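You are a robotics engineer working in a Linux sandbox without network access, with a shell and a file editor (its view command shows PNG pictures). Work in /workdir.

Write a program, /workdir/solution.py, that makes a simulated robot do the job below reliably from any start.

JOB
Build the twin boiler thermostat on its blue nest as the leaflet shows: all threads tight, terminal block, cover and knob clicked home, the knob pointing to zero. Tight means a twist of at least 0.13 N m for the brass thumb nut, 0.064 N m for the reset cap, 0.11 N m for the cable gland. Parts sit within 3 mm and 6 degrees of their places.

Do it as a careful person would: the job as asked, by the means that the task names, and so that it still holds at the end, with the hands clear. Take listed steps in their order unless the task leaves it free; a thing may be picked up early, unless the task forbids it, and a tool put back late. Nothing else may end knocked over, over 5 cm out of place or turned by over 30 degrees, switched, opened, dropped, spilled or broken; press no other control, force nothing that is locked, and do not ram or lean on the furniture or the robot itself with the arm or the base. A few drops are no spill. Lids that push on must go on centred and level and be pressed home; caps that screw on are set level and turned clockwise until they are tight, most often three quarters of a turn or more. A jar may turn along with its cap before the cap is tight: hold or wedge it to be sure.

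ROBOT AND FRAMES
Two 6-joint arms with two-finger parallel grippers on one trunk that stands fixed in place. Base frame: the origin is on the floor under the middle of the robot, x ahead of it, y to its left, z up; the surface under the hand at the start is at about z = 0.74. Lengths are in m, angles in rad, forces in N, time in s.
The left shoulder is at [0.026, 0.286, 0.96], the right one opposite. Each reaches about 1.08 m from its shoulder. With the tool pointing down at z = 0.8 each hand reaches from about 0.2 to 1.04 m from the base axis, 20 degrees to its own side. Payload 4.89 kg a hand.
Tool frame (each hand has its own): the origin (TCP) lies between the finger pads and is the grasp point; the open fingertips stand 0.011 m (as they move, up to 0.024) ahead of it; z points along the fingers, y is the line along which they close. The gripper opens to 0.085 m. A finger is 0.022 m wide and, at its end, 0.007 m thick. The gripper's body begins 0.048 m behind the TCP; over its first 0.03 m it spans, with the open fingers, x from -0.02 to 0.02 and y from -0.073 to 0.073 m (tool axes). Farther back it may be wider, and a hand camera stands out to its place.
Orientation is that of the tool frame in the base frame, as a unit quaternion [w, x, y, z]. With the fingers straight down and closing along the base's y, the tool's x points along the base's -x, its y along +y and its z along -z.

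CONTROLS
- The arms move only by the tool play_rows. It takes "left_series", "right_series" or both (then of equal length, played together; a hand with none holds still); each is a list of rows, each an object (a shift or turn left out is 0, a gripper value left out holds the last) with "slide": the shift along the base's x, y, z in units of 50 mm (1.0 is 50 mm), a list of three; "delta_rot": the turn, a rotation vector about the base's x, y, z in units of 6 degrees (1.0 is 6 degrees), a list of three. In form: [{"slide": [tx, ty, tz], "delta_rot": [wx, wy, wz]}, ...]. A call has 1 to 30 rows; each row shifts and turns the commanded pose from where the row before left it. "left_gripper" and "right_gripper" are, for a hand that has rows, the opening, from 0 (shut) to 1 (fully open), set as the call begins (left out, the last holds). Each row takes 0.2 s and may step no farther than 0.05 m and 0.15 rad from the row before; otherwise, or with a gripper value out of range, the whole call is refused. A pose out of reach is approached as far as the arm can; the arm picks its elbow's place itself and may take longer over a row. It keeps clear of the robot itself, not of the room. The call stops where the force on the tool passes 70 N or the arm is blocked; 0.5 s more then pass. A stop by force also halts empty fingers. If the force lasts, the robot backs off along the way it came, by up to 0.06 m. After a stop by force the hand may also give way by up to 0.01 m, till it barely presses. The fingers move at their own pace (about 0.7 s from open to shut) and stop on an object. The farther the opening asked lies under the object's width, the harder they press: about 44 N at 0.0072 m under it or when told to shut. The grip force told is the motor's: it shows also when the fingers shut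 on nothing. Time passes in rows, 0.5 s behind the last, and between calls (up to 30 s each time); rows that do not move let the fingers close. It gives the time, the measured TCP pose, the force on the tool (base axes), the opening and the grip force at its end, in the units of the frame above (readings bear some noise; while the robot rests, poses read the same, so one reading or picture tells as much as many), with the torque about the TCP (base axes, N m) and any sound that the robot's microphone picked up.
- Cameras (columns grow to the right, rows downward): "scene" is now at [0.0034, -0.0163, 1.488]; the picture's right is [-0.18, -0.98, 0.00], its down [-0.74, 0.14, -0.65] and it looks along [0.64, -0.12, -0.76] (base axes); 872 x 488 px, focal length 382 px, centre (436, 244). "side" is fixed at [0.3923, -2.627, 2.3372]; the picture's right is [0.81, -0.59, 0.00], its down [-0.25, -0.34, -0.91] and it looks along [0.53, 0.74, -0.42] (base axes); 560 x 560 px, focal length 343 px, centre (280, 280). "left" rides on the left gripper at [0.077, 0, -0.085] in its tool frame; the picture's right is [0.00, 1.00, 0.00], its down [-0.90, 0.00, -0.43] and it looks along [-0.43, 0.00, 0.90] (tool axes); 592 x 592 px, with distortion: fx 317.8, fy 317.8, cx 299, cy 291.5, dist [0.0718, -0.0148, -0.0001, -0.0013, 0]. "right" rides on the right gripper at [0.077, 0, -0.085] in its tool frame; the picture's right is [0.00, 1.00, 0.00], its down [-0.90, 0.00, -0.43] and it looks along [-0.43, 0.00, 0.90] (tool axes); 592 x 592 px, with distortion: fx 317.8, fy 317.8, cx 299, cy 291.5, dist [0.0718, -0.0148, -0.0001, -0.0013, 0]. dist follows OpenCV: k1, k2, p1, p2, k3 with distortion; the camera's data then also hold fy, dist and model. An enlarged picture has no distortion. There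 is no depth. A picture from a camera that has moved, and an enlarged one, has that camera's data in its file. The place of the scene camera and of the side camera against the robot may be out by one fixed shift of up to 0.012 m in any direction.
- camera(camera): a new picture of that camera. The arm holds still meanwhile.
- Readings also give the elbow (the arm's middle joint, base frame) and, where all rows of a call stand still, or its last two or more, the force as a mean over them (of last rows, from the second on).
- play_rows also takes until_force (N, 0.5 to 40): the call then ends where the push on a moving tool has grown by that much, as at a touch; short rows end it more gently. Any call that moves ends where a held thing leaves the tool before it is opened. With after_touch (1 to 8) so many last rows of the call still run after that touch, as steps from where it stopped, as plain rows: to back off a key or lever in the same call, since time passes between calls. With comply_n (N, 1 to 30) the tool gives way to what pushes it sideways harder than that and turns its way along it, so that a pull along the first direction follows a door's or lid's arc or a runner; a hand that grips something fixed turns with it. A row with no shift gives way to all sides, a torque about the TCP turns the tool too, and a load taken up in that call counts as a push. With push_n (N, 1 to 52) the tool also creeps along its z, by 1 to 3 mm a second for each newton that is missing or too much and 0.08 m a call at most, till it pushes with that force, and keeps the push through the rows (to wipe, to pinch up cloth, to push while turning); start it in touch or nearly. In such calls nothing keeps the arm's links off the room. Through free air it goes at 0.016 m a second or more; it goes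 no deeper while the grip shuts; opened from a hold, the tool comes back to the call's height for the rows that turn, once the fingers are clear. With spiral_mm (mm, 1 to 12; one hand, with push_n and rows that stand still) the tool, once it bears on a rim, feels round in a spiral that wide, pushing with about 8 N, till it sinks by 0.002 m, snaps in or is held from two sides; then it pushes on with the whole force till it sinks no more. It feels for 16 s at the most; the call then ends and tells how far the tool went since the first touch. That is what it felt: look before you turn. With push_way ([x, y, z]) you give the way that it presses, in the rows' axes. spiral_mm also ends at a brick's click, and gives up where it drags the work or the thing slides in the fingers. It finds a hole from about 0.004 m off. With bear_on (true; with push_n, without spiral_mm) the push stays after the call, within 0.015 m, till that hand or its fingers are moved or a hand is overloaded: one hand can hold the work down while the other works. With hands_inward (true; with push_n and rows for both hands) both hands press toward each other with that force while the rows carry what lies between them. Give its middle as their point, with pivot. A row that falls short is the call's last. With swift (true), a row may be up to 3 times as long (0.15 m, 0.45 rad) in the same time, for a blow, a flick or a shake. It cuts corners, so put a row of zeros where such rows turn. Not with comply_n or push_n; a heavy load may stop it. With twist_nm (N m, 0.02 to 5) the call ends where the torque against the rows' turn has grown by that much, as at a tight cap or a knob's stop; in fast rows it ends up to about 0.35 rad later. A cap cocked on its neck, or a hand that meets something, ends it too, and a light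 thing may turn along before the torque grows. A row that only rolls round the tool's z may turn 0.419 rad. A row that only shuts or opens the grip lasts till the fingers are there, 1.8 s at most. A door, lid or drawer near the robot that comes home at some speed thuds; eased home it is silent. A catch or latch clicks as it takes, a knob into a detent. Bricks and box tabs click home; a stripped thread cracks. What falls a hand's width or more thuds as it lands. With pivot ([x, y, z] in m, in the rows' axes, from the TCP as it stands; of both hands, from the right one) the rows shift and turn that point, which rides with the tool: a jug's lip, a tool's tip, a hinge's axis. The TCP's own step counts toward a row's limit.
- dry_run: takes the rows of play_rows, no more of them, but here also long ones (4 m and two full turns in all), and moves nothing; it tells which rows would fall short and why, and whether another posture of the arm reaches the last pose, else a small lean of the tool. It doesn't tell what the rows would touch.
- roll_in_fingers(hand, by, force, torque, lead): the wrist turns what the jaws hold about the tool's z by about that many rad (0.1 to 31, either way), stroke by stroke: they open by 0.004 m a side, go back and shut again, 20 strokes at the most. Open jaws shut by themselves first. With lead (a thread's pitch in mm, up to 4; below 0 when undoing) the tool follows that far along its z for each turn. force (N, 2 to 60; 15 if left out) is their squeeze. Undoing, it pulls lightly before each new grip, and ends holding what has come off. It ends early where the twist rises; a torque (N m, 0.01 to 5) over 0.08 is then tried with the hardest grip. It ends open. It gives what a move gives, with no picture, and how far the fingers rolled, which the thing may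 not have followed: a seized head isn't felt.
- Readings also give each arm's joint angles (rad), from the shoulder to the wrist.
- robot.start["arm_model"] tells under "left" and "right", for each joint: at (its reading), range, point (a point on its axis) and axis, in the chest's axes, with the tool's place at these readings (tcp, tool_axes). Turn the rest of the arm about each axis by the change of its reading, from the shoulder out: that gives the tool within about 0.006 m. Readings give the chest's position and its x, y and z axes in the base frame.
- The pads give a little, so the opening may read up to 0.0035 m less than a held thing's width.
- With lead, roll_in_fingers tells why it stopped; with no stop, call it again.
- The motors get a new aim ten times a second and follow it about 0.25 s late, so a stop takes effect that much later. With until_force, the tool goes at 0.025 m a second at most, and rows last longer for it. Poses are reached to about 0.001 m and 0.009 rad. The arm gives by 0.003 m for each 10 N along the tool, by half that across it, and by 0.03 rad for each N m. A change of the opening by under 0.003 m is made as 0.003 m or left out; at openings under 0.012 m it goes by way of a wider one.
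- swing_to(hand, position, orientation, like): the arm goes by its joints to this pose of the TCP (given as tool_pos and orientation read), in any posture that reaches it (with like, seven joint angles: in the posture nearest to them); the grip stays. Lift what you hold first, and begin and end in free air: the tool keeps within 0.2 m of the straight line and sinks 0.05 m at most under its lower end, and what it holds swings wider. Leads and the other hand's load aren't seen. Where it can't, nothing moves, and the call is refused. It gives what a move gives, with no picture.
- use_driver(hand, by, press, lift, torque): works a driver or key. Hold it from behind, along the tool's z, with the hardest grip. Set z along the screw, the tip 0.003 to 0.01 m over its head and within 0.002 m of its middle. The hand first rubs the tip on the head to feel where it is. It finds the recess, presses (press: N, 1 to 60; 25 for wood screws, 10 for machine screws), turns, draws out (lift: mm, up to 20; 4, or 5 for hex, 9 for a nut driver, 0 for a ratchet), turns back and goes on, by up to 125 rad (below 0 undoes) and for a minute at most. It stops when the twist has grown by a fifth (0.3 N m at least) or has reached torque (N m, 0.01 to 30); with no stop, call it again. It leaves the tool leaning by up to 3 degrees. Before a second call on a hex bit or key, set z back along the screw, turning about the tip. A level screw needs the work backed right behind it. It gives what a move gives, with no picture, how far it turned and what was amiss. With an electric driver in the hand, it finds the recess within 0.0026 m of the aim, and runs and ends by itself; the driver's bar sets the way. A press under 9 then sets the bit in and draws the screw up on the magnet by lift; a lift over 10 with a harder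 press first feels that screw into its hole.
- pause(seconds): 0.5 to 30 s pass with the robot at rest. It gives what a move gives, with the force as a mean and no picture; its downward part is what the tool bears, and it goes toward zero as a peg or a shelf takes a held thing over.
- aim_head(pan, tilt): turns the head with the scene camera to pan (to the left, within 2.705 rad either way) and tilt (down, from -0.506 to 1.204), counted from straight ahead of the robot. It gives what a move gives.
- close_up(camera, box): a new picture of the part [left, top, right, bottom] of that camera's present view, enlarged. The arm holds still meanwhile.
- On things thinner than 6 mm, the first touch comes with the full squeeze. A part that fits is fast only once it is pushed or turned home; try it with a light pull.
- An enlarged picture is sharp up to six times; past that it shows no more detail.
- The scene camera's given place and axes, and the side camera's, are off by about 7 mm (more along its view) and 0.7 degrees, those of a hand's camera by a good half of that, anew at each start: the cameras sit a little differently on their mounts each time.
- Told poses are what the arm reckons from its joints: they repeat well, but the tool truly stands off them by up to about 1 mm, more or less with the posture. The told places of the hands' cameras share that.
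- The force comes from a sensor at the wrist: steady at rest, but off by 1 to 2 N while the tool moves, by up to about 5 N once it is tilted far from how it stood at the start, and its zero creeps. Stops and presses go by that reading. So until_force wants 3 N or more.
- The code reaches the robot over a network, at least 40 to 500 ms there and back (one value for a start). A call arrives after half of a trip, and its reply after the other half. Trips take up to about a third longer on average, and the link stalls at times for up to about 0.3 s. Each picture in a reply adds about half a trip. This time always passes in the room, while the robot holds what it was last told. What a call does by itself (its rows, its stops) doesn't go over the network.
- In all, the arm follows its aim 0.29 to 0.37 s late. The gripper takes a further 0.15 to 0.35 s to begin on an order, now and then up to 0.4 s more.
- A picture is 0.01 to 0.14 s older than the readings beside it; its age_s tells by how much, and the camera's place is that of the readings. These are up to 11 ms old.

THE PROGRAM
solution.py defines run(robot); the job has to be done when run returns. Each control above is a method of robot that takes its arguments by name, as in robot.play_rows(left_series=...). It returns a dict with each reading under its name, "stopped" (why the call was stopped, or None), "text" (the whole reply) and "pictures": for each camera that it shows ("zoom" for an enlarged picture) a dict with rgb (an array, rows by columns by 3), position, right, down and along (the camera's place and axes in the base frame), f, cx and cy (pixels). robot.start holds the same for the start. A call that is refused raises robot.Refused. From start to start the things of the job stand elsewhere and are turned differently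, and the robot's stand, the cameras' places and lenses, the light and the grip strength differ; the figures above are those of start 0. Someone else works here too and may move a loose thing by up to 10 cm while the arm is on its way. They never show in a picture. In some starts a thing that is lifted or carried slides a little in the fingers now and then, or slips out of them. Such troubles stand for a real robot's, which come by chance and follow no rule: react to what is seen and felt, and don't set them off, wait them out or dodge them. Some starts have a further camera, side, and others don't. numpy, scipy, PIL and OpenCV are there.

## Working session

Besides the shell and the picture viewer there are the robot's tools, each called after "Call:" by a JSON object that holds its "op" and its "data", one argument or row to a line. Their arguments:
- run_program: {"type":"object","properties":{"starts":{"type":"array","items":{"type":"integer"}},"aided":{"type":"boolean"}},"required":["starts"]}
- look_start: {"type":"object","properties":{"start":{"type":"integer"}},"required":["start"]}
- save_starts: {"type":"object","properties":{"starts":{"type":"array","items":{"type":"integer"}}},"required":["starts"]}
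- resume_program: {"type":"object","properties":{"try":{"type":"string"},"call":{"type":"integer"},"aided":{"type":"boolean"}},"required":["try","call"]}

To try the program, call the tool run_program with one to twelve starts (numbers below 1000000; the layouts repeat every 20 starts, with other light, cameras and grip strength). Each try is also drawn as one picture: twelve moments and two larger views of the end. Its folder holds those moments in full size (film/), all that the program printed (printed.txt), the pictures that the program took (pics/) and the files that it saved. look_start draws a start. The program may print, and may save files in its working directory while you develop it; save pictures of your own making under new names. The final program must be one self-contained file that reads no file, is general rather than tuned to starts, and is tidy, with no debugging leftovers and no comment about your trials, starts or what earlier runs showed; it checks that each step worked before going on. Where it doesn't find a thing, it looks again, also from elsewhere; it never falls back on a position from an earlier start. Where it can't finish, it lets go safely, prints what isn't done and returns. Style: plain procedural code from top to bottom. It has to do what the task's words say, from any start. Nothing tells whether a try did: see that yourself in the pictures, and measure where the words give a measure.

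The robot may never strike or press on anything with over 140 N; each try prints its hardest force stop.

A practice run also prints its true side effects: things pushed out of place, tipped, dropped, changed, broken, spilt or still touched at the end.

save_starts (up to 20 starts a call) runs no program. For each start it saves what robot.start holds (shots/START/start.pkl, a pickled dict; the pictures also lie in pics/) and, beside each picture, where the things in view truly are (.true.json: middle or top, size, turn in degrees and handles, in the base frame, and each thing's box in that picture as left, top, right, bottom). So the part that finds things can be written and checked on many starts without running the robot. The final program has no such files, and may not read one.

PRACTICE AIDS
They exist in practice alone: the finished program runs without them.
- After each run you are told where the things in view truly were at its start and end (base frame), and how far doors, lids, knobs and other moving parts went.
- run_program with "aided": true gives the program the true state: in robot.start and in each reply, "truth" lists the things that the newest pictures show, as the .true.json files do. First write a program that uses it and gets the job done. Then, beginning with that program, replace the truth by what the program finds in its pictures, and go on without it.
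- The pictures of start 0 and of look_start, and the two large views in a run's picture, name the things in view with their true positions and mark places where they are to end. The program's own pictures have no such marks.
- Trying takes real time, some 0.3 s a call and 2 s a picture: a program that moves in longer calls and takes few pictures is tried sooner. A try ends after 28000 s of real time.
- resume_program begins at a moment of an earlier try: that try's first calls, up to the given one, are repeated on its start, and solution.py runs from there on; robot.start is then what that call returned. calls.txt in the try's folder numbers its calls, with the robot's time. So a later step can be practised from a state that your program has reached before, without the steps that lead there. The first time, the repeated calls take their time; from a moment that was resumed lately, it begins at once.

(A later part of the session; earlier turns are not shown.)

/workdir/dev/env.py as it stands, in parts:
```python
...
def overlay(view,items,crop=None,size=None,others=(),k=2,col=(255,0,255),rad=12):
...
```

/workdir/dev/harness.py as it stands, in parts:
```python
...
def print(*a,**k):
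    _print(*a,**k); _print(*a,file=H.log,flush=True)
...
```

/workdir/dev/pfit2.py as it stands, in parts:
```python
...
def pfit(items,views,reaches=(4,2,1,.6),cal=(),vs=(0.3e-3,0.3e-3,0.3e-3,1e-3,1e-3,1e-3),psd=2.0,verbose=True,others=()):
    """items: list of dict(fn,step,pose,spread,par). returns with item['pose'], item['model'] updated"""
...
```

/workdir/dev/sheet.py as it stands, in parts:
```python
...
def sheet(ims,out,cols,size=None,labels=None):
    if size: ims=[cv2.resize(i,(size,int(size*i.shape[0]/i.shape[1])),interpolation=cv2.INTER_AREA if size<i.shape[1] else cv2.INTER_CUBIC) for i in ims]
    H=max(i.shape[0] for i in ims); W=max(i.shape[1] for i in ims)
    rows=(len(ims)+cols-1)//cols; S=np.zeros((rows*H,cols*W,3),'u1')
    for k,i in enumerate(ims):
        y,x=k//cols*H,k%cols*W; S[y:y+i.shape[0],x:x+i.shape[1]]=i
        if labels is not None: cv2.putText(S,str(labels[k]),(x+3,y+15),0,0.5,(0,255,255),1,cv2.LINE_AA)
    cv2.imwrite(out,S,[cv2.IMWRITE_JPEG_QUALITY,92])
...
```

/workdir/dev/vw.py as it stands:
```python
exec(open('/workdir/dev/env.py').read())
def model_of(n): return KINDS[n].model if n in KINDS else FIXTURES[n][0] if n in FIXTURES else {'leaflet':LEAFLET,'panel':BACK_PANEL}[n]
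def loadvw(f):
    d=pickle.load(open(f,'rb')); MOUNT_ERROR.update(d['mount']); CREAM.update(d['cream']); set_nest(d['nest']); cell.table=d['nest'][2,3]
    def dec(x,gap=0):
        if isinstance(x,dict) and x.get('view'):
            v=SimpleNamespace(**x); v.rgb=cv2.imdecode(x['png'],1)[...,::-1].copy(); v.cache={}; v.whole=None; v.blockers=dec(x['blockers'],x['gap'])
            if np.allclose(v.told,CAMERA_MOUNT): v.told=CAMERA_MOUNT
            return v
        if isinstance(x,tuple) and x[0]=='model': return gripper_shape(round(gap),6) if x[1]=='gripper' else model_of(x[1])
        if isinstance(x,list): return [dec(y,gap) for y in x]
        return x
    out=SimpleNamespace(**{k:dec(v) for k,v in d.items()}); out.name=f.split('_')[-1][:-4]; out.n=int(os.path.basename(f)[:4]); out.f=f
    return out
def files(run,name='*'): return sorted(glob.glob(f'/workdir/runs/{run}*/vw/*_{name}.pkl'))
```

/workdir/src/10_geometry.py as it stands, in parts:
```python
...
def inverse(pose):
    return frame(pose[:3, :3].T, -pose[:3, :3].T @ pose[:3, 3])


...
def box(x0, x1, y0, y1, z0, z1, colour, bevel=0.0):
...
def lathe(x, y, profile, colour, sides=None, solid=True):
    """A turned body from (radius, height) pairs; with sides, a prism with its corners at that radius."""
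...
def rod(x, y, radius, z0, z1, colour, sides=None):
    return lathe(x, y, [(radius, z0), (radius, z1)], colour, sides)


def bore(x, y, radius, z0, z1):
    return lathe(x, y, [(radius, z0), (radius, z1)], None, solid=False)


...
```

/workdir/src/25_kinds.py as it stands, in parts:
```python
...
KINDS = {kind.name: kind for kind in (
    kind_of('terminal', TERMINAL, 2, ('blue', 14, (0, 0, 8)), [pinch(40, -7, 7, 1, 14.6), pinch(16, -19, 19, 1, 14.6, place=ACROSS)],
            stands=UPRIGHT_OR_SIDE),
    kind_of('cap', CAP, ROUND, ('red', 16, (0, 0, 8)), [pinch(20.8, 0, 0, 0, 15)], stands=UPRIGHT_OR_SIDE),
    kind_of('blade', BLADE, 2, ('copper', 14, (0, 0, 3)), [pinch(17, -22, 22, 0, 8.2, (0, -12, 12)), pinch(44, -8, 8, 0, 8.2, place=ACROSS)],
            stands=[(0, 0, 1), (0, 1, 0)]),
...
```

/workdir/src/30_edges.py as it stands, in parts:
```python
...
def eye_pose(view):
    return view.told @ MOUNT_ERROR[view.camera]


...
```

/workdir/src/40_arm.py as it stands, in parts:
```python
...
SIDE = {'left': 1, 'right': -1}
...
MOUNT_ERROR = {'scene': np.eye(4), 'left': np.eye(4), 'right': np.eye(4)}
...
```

View /workdir/view/s.jpg

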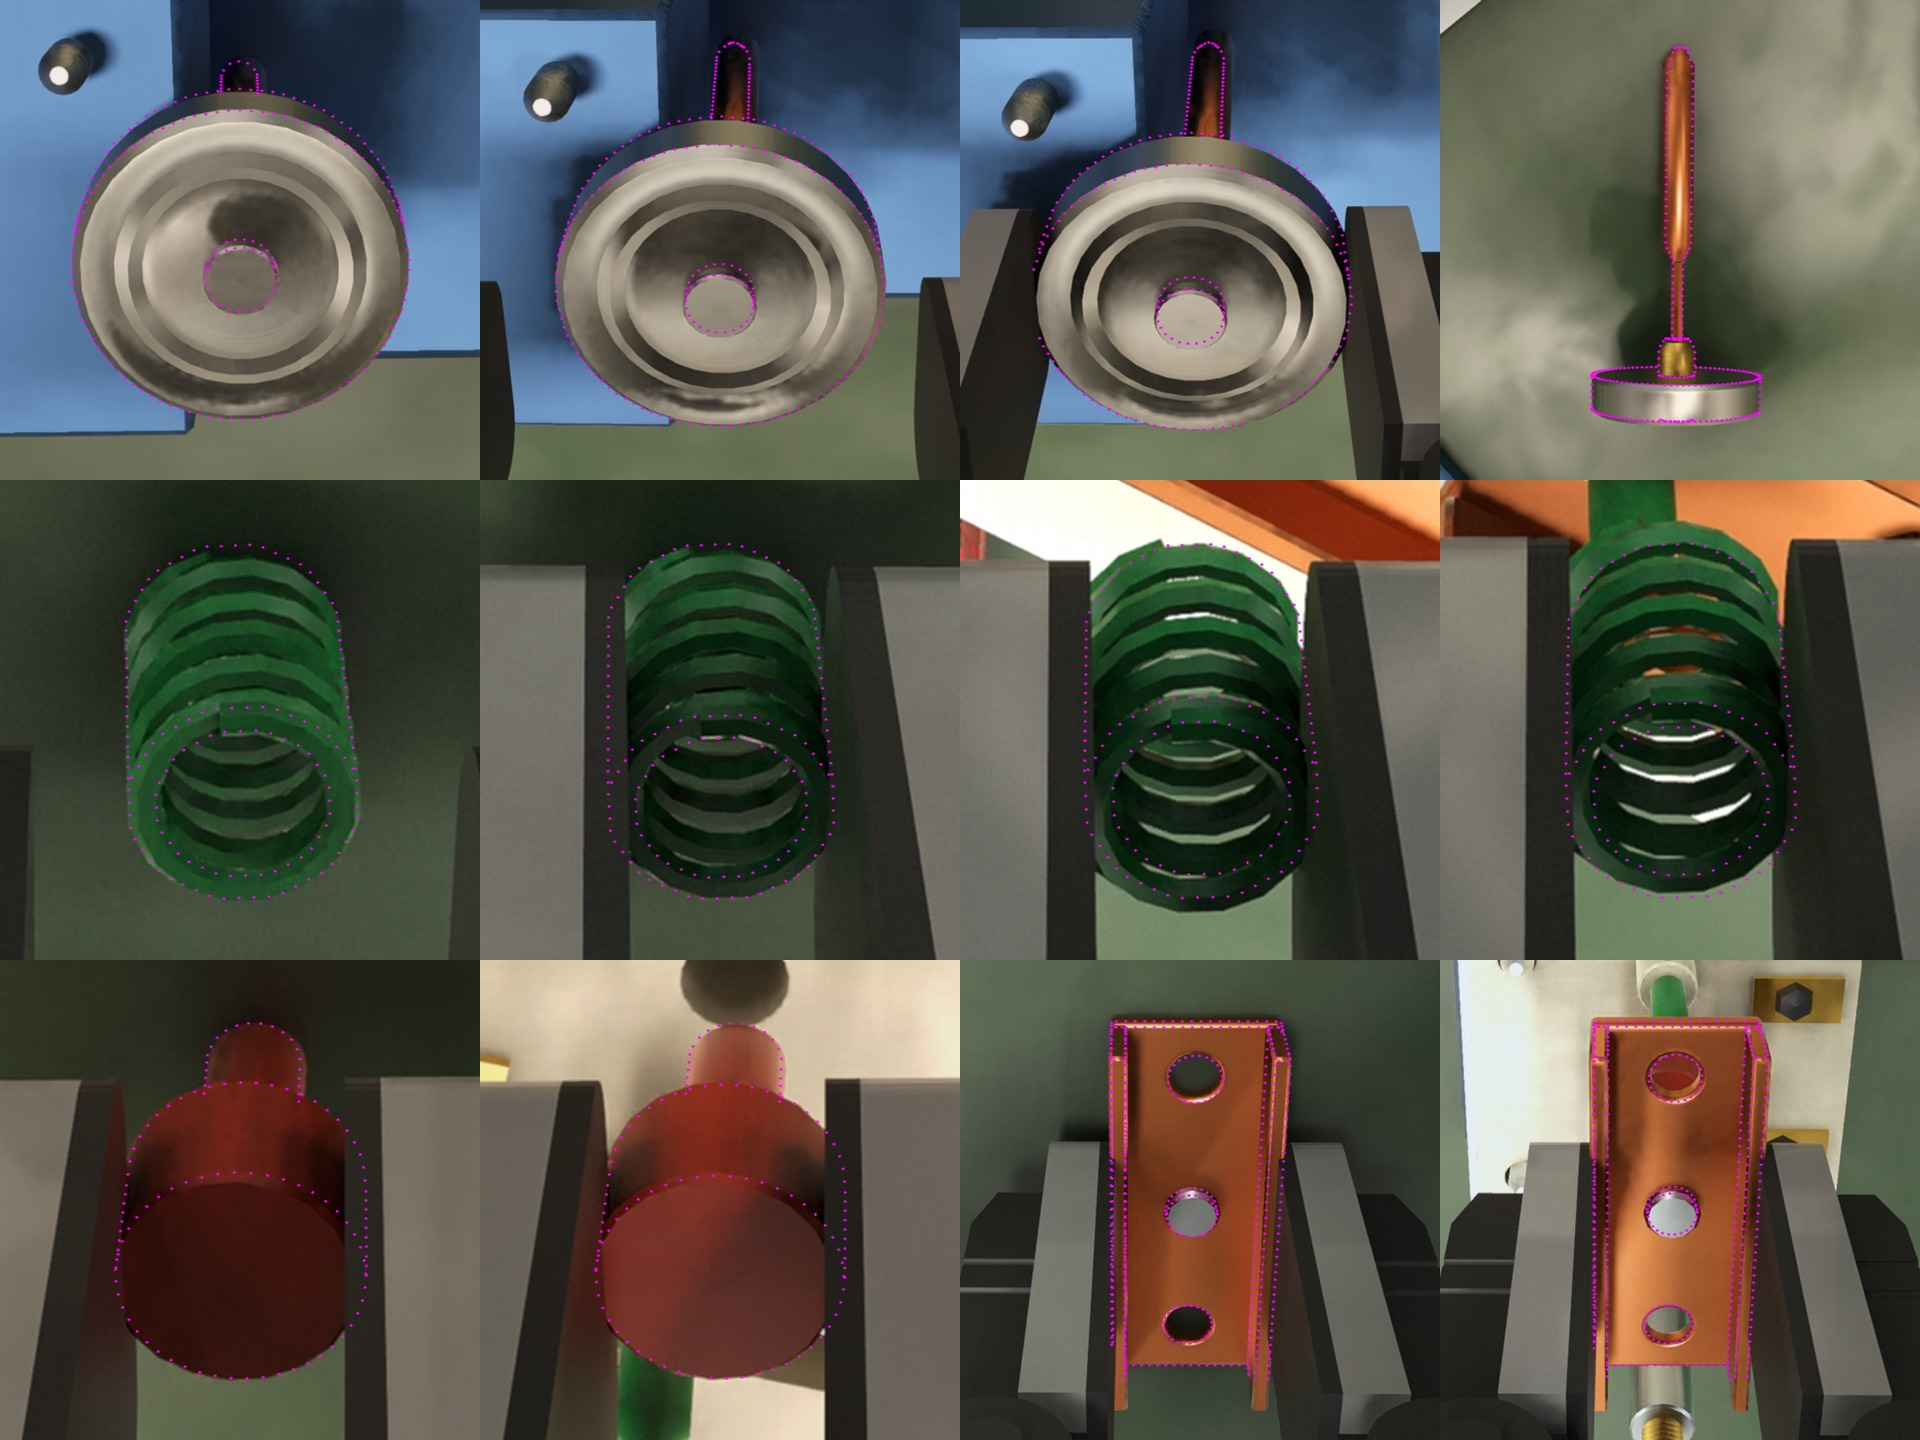

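```bash
cd /workdir; cat > /tmp/a.py <<'E'
exec(open('/workdir/dev/vw.py').read())
ims=[]
for name,idx in (('knob',(1,2,-1)),('bezel',(1,2,-1)),('cap',(1,-1)),('gland',(1,-2,-1)),('terminal',(1,-1)),('cover',(1,8,15,17,-1)),('bridge',(1,-1))):
    F=files('009',name)
    for i in idx:
        d=loadvw(F[i]); ims.append(overlay(d.views[-1],[(KINDS[name].model,d.new)],1.2,400,rad=12))
sheet(ims,'/workdir/view/s.jpg',5)
E
python3 /tmp/a.py
```

```text
(no output)
```

View /workdir/view/s.jpg

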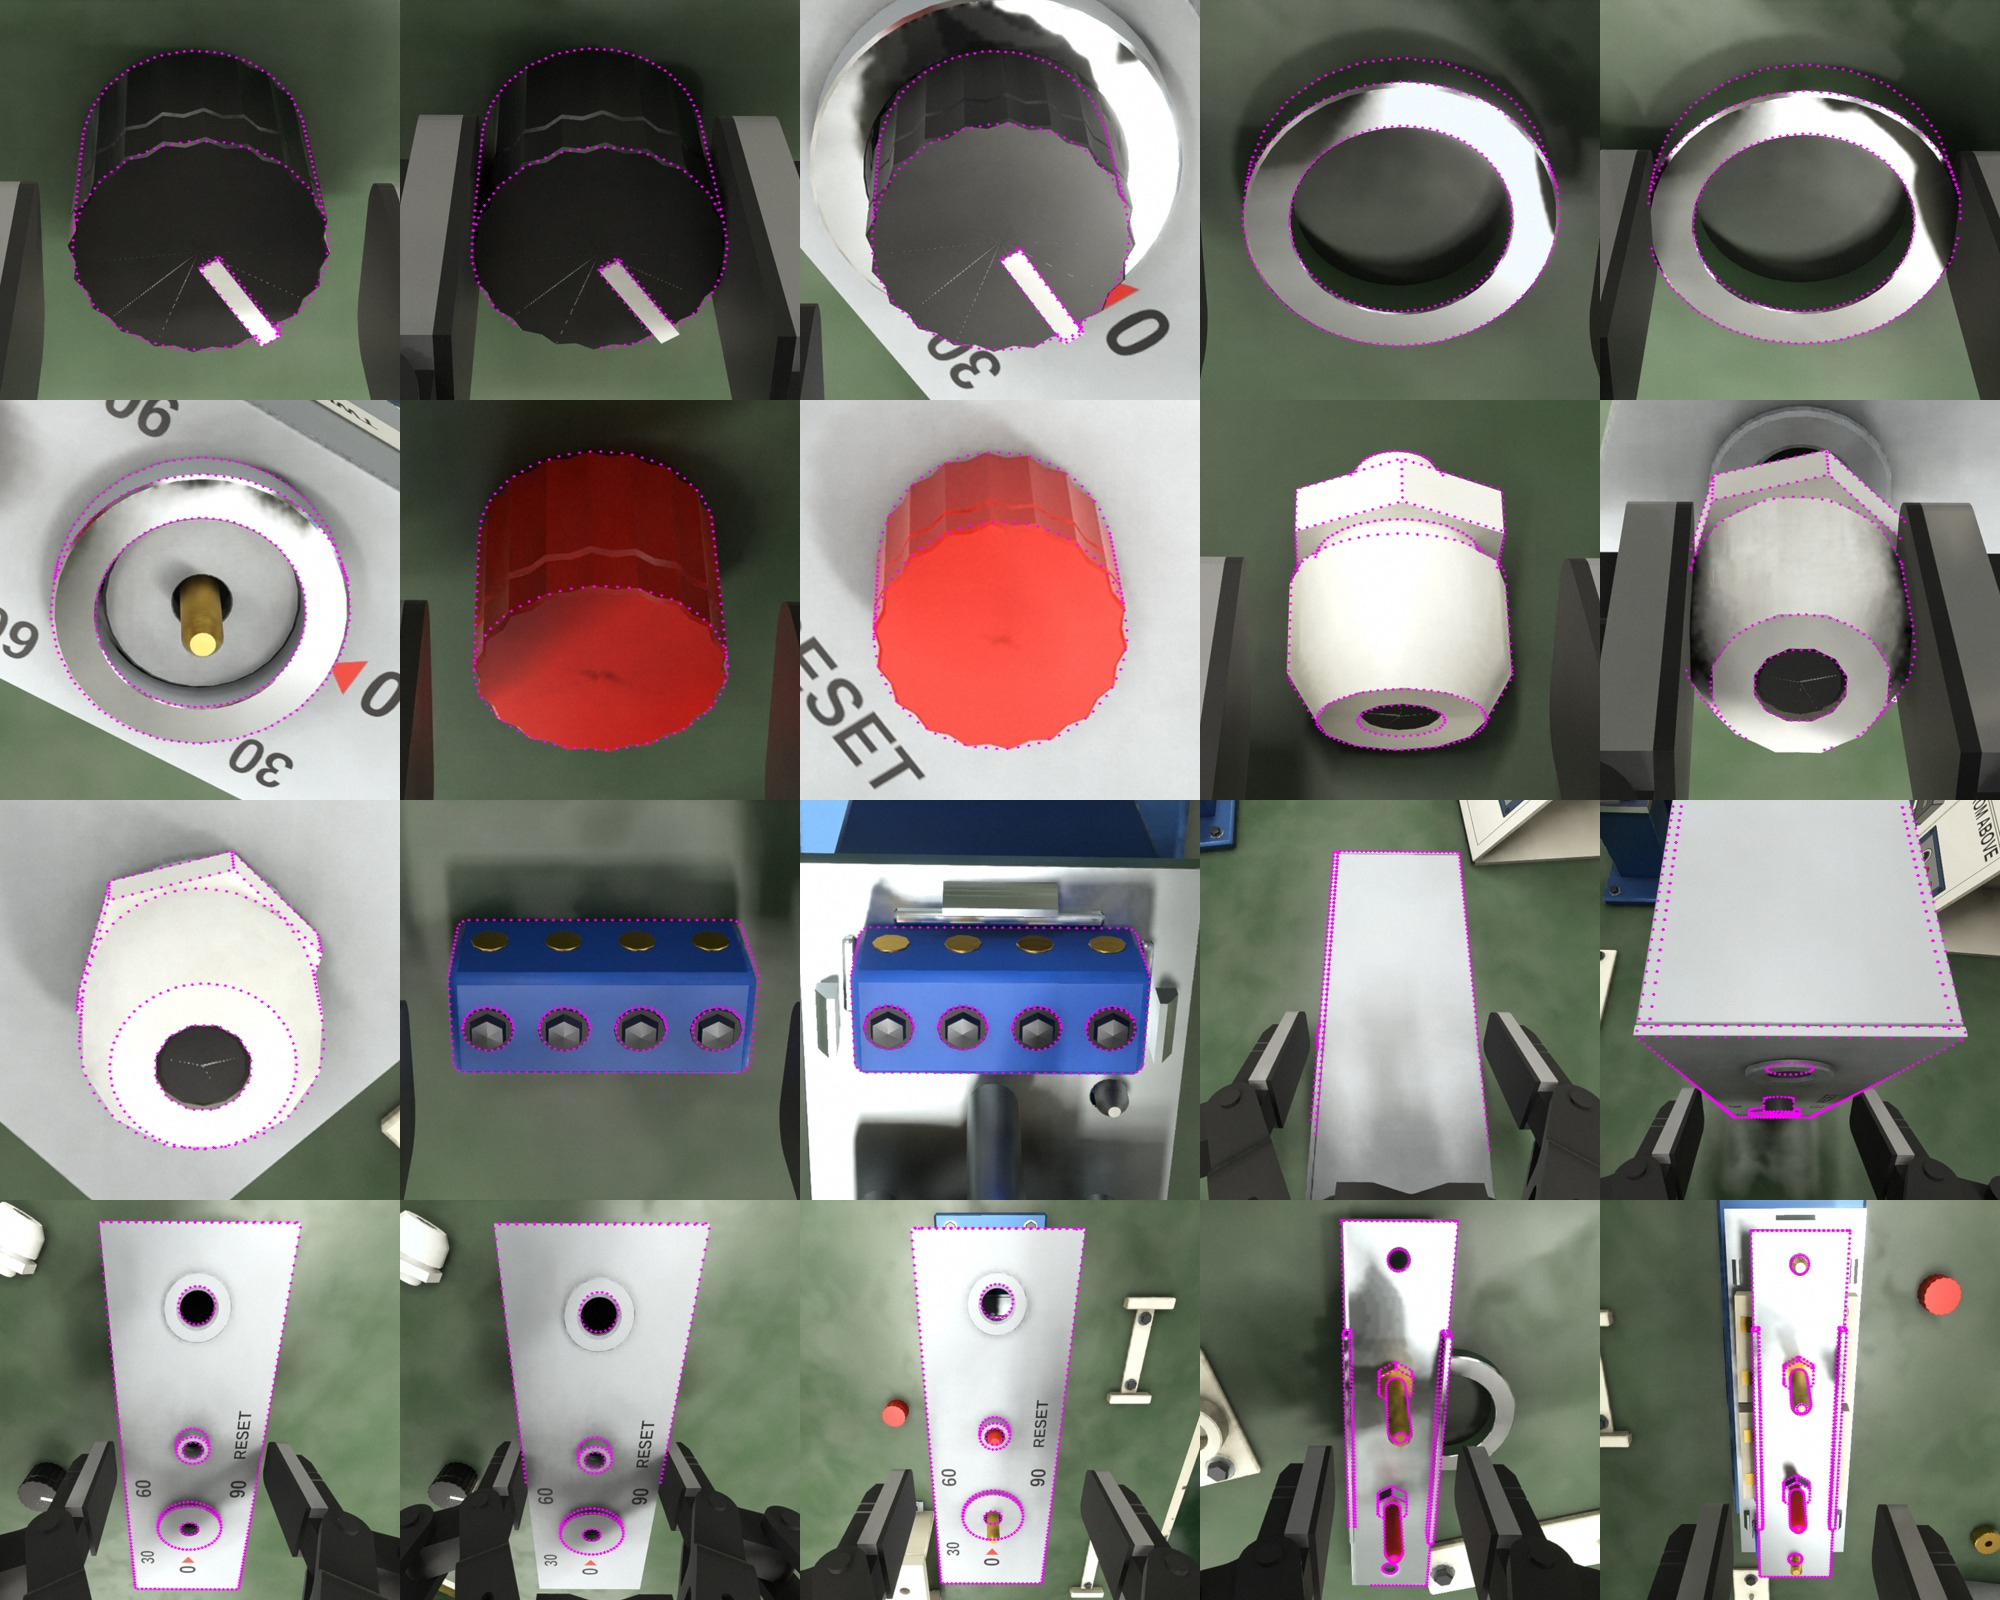

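```bash
cd /workdir; export OMP_NUM_THREADS=1 OPENBLAS_NUM_THREADS=1; cat > /tmp/a.py <<'E'
exec(open('/workdir/dev/vw.py').read()); exec(open('/workdir/dev/pfit2.py').read())
def gather(name,runs,maxn=24):
    vs=[]; seen=set()
    for r in runs:
      for f in files(r,name):
        d=loadvw(f)
        if (r,d.n) in seen: continue
        seen.add((r,d.n)); v=d.views[-1]; B=inverse(d.new)
        if d.ride and len([1 for w in vs if w.ride])>len(vs)*.35: continue
        v.told=B@eye_pose(v); v.blockers=[(m,B@p) for m,p in v.blockers+list(d.others)]; v.i=len(vs); v.ride=d.ride; vs.append(v)
    for h in SIDE: MOUNT_ERROR[h]=np.eye(4)
    return vs[::max(1,len(vs)//maxn)]
F={
'sensor':(1.0,lambda p:[lathe(0,0,[(p('r0',1.3),0),(p('r1',2.6),p('z1',4)),(p('r1',2.6),p('z2',39.3)),(1,p('z3',42)),(1,p('z4',58.7))],'copper'),
   lathe(0,0,[(p('r4',2.45),p('z4',58.7)),(p('r5',3.8),p('z5',60.8)),(p('r5',3.8),p('z6',66.5))],'brass'),
   lathe(0,0,[(p('R',17.8),p('z6',66.5)),(p('R',17.8),p('z7',72.3)),(p('R2',17),p('z8',73.5))],'steel'),rod(0,0,p('rb',3.8),p('z8',73.5),p('zt',76),'steel'),bore(0,0,p('ra',13.6),p('z8',73.5)-.1,p('z8',73.5))]),
'pin':(.6,lambda p:[lathe(0,0,[(p('r0',1.2),0),(p('r1',2.45),p('z1',1.9)),(p('r1',2.45),p('z2',13.1))],'red'),lathe(0,0,[(p('R',5.8),p('z2',13.1)),(p('R',5.8),p('z3',20)),(p('R2',5.4),p('z4',20.8))],'red')]),
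'blade':(.8,lambda p:[box(-p('L',22),p('L',22),-p('W',8.8),p('W',8.8),0,p('t',1.3),'copper'),*[box(-p('L',22),p('L',22),*sorted((s*p('w',7.3),s*p('W',8.8))),p('t',1.3),p('h',8.2),'copper') for s in(-1,1)],rod(0,0,p('rr',2.7),p('t',1.3),p('hr',2.6),'steel'),bore(-16,0,p('rb',2.8),0,p('t',1.3)),bore(16,0,p('rb',2.8),0,p('t',1.3))]),
'spring':(.6,lambda p:[rod(0,0,p('R',4.8),0,p('h',13.3),'green'),bore(0,0,p('r',3.65),0,p('h',13.3))]),
'nut':(.8,lambda p:[lathe(0,0,[(p('r0',8.8),0),(p('R',9.85),p('z1',1.5)),(p('R',9.85),p('z2',9.6)),(p('R2',9.6),p('h',10.3))],'brass'),bore(0,0,p('r',2.8),0,p('h',10.3))]),
'cap':(.8,lambda p:[rod(0,0,p('R',10.4),0,p('h',15.4),'red')]),
}
ims=[]
for name in sys.argv[1:]:
    vs=gather(name,['008_start23','008_start20','009','010_start20','012_start25']); step,fn=F[name]
    it=dict(name=name,fn=fn,step=step,pose=np.eye(4),spread=[1e-5]*6)
    lat=2e-3 if name=='sensor' else .6e-3; rot=.015 if name=='sensor' else .003
    pfit([it],vs,reaches=(1.5,1,.7,.5),vs=(lat,lat,.5e-3,rot,rot,.01),psd=1.)
    for v in vs[::max(1,len(vs)//5)][:5]:
        v.told=v.fitted; ims.append(overlay(v,[(it['model'],it['pose'])],1.2,400,rad=12))
    print(len(vs))
sheet(ims,'/workdir/view/s.jpg',5)
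E
python3 /tmp/a.py sensor pin blade spring nut cap
```

```text
sensor pos [ 0.002  0.    -0.001] ypr [ 0.  0. -0.] score 0.66
    r0=1.44 r1=3.25 z1=1.95 z2=39.02 z3=42.86 z4=58.77 r4=2.36 r5=2.98 z5=61.01? z6=66.51 R=18.15 z7=72.48 R2=18.20 z8=72.79 rb=3.76 zt=75.84 ra=13.65
36
pin pos [-0. -0. -0.] ypr [ 0. -0.  0.] score 0.71
    r0=1.20? r1=2.53 z1=2.07? z2=12.92? R=5.77 z3=20.01? R2=5.81 z4=20.80?
9
blade pos [ 0.    -0.     0.001] ypr [-0.  0.  0.] score 0.81
    L=22.06 W=8.54 t=0.16 w=6.99 h=7.33 rr=2.59 hr=2.05 rb=2.84
9
spring pos [0. 0. 0.] ypr [-0.  0.  0.] score 0.70
    R=4.75 h=13.18 r=3.78
9
nut pos [-0.001  0.    -0.   ] ypr [ 0. -0. -0.] score 0.74
    r0=8.67 R=9.92 z1=2.08? z2=8.57? R2=9.43 h=10.59 r=2.87
16
cap pos [-0. -0.  0.] ypr [-0.  0. -0.] score 0.74
    R=10.33 h=15.34
18
```

View /workdir/view/s.jpg

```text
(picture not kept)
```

```bash
cd /workdir; grep -n "push_n" -B2 -A6 runs/009_start23/log.txt | cut -c1-420 | grep -v "pic e"
```

```text
235-    #335 546.5 play_rows {'right_series': 6, 'until_force': 8} -> [ 72.11   0.16 107.51] F[ 0.4 -0.3 -0.1] Tz0.000 gap40.0 g41 e[ 0.24 -0.29  9.94][-0.    0.05 -0.34]! {'stopped': 'stopped in row 5 (right hand): the force on the tool changed by as much as was asked; the ', 'stopped in row 5 (right hand)': 'the force on the tool changed by as much as was asked; the commanded pose now lies on the '}
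236-  short 2.63
237:    #336 549.2 play_rows {'right_series': 10, 'push_n': 35} -> [ 71.81  -0.04 102.71] F[-8.6 -4.6 33.6] Tz0.010 gap40.0 g41 e[-0.2  0.3 -4.8][ 0.08 -0.24 -0.  ]! {'heard': 'snap'}
238-       | right joints allow a turn about the tool's z of: [4.363, -1.745] / heard: snap
239-  pushed -2.167372150484681
240-    #337 551.4 play_rows {'right_series': 1, 'right_gripper': 0.541} -> [ 71.81   0.36 102.81] F[ 0.1 -0.9  0.2] Tz-0.010 gap45.4 g0 e[0.4 0.  0.1][-0.    0.16  0.  ] 
241-    #338 554.2 play_rows {'right_series': 7} -> [ 71.81  -0.04 147.81] F[ 0.2 -0.6 -0.5] Tz-0.020 gap46.4 g0 e[  0.17   0.34 -14.9 ][0.16 0.33 0.  ]! 
242-       | right joints allow a turn about the tool's z of: [4.363, -1.745]
--
441-    #460 902.2 play_rows {'right_series': 25, 'until_force': 8} -> [ -0.53  -0.43 147.6 ] F[ 0.1 -0.6  1.4] Tz0.020 gap57.9 g40 e[-1.38  1.67  6.72][-0.13 -0.01  0.16]! {'stopped': 'stopped in row 25 (right hand): the force on the tool changed by as much as was asked; the', 'stopped in row 25 (right hand)': 'the force on the tool changed by as much as was asked; the commanded pose now lies on the '}
442-  short 0.29
443:    #461 905.0 play_rows {'right_series': 10, 'push_n': 35} -> [ -0.13  -0.23 145.7 ] F[-3.4 -3.9 33.5] Tz0.000 gap57.9 g40 e[ 0.2 -0.4 -1.9][ 0.24 -0.24 -0.  ]! {'heard': 'snap'}
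444-       | right joints allow a turn about the tool's z of: [4.189, -1.745] / heard: snap
445-  pushed -1.616530736039623
446-    #462 907.2 play_rows {'right_series': 1, 'right_gripper': 0.753} -> [ -0.13   0.17 145.7 ] F[ 0.3 -0.6 -0.1] Tz-0.030 gap64.3 g0 e[0.4 0.  0. ][-0.   -0.    0.16] 
447-    #463 909.4 play_rows {'right_series': 7} -> [  0.77  -0.63 189.8 ] F[ 0.6 -0.5 -0.8] Tz-0.020 gap64.3 g0 e[ -0.06  -0.56 -15.9 ][0.08 0.4  0.  ]! 
448-       | right joints allow a turn about the tool's z of: [4.189, -1.745]
--
652-    #588 1243.8 play_rows {'right_series': 9, 'until_force': 8} -> [-35.36  -0.16 183.18] F[ 0.2 -0.4  1.4] Tz0.020 gap28.5 g40 e[-0.55 -0.71  8.73][ 0.21 -0.01 -0.15]! {'stopped': 'stopped in row 9 (right hand): the force on the tool changed by as much as was asked; the ', 'stopped in row 9 (right hand)': 'the force on the tool changed by as much as was asked; the commanded pose now lies on the '}
653-  short 2.85
654:    #589 1246.5 play_rows {'right_series': 10, 'push_n': 35} -> [-35.96   0.84 177.78] F[-4.9 -5.1 34.9] Tz0.020 gap28.5 g41 e[ 1.   0.6 -5.4][-0.04 -0.67 -0.1 ]! {'heard': 'snap'}
655-       | right joints allow a turn about the tool's z of: [3.491, -2.443] / heard: snap
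656-  pushed -2.5456103961698506
657-    #590 1248.7 play_rows {'right_series': 1, 'right_gripper': 0.404} -> [-36.06   1.14 177.88] F[ 0.1 -0.7  0.9] Tz0.010 gap34.6 g0 e[0.3 0.1 0.1][0.1  0.05 0.  ] 
658-    #591 1250.9 play_rows {'right_series': 7} -> [-35.06  -0.65 220.88] F[ 0.4 -0.5  0. ] Tz-0.010 gap33.9 g0 e[ -1.4   -0.58 -16.9 ][-0.06  0.36  0.1 ]! 
659-       | right joints allow a turn about the tool's z of: [3.491, -2.443]
```

```bash
cd /workdir; ls; ls src dev runs; wc -l src/*.py dev/*.py
```

```text
__pycache__
dev
keep
pics
runs
shots
solution.py
src
start0
view
dev:
__pycache__
ba.py
build.sh
cal.py
data.py
detect.py
env.py
exp1.py
harness.py
lib0.py
m1.py
m2.py
m3.py
m4.py
m5.py
main1.py
ortho.py
ov.py
pfit.py
pfit2.py
plan_test.py
sheet.py
sub.py
topview.py
vw.py
why.py

runs:
002_start0
003_start0
004_start0
005_start0
006_start12
006_start16
007_start20
007_start21
007_start22
007_start23
007_start24
007_start25
007_start26
007_start27
007_start28
007_start29
008_start20
008_start23
009_start23
010_start20
010_start25
011_start20
012_start20
012_start25

src:
10_geometry.py
20_models.py
25_kinds.py
30_edges.py
40_arm.py
50_find.py
55_bench.py
60_plan.py
70_handle.py
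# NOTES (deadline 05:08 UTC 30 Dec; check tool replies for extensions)
Leaflet steps: 1 nest, 2 chassis, 3 2x bulb sensor, 4 2x deck, 5 2x push pin, 6 2x blade, 7 2x spring, 8 terminal block, 9 bridge,
10 2x thumb nut, 11 cover, 12 gland+reset cap+bezel, 13 knob.
Cream holders (bolted, empty, fixed relative to nest): sensor rack, chassis rest, bridge rest, pin holder, spring holder, gland holder.
Parts scattered; cover on its side, sensors lie (tilt 77), gland lies; chassis/bridge often tilted on things; parts may be under rack / between towers. Layout 12: bench turned ~40 deg.
shots/N: start pickles+truth (truth list capped at 16 things in view; 1 mm / 1 deg rounding). dev/topview.py -> view/top*.jpg
Machine: 2 cores, 3 GB, no compiler, no torch.
## Leaflet orientation (seen from robot, nest label at front): narrow tower left(+y), wide tower right. Chassis terminal end over wide tower, deck pins at back row.
Decks: brass contacts to front, green post at right (both). Terminal: side holes face right/outward. Bridge: brass spindle left, red pin right.
Cover: label front, bezel boss left, reset middle, gland right. Knob pointer -> left (to the '0').
Program runs on this machine (cwd runs/NNN_startS), may import /workdir/dev while developing. close_up ~1 s real. dev/sheet.py RUN cols size ids -> view/s.jpg
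   216 src/10_geometry.py
    84 src/20_models.py
    74 src/25_kinds.py
   161 src/30_edges.py
   283 src/40_arm.py
   303 src/50_find.py
    82 src/55_bench.py
   241 src/60_plan.py
   196 src/70_handle.py
    37 dev/ba.py
     8 dev/cal.py
    10 dev/data.py
    25 dev/detect.py
    38 dev/env.py
    40 dev/exp1.py
    89 dev/harness.py
    82 dev/lib0.py
    18 dev/m1.py
    21 dev/m2.py
    79 dev/m3.py
     8 dev/m4.py
    19 dev/m5.py
    21 dev/main1.py
    25 dev/ortho.py
     8 dev/ov.py
    79 dev/pfit.py
    54 dev/pfit2.py
    26 dev/plan_test.py
    17 dev/sheet.py
     7 dev/sub.py
    18 dev/topview.py
    15 dev/vw.py
    17 dev/why.py
  2401 total
```

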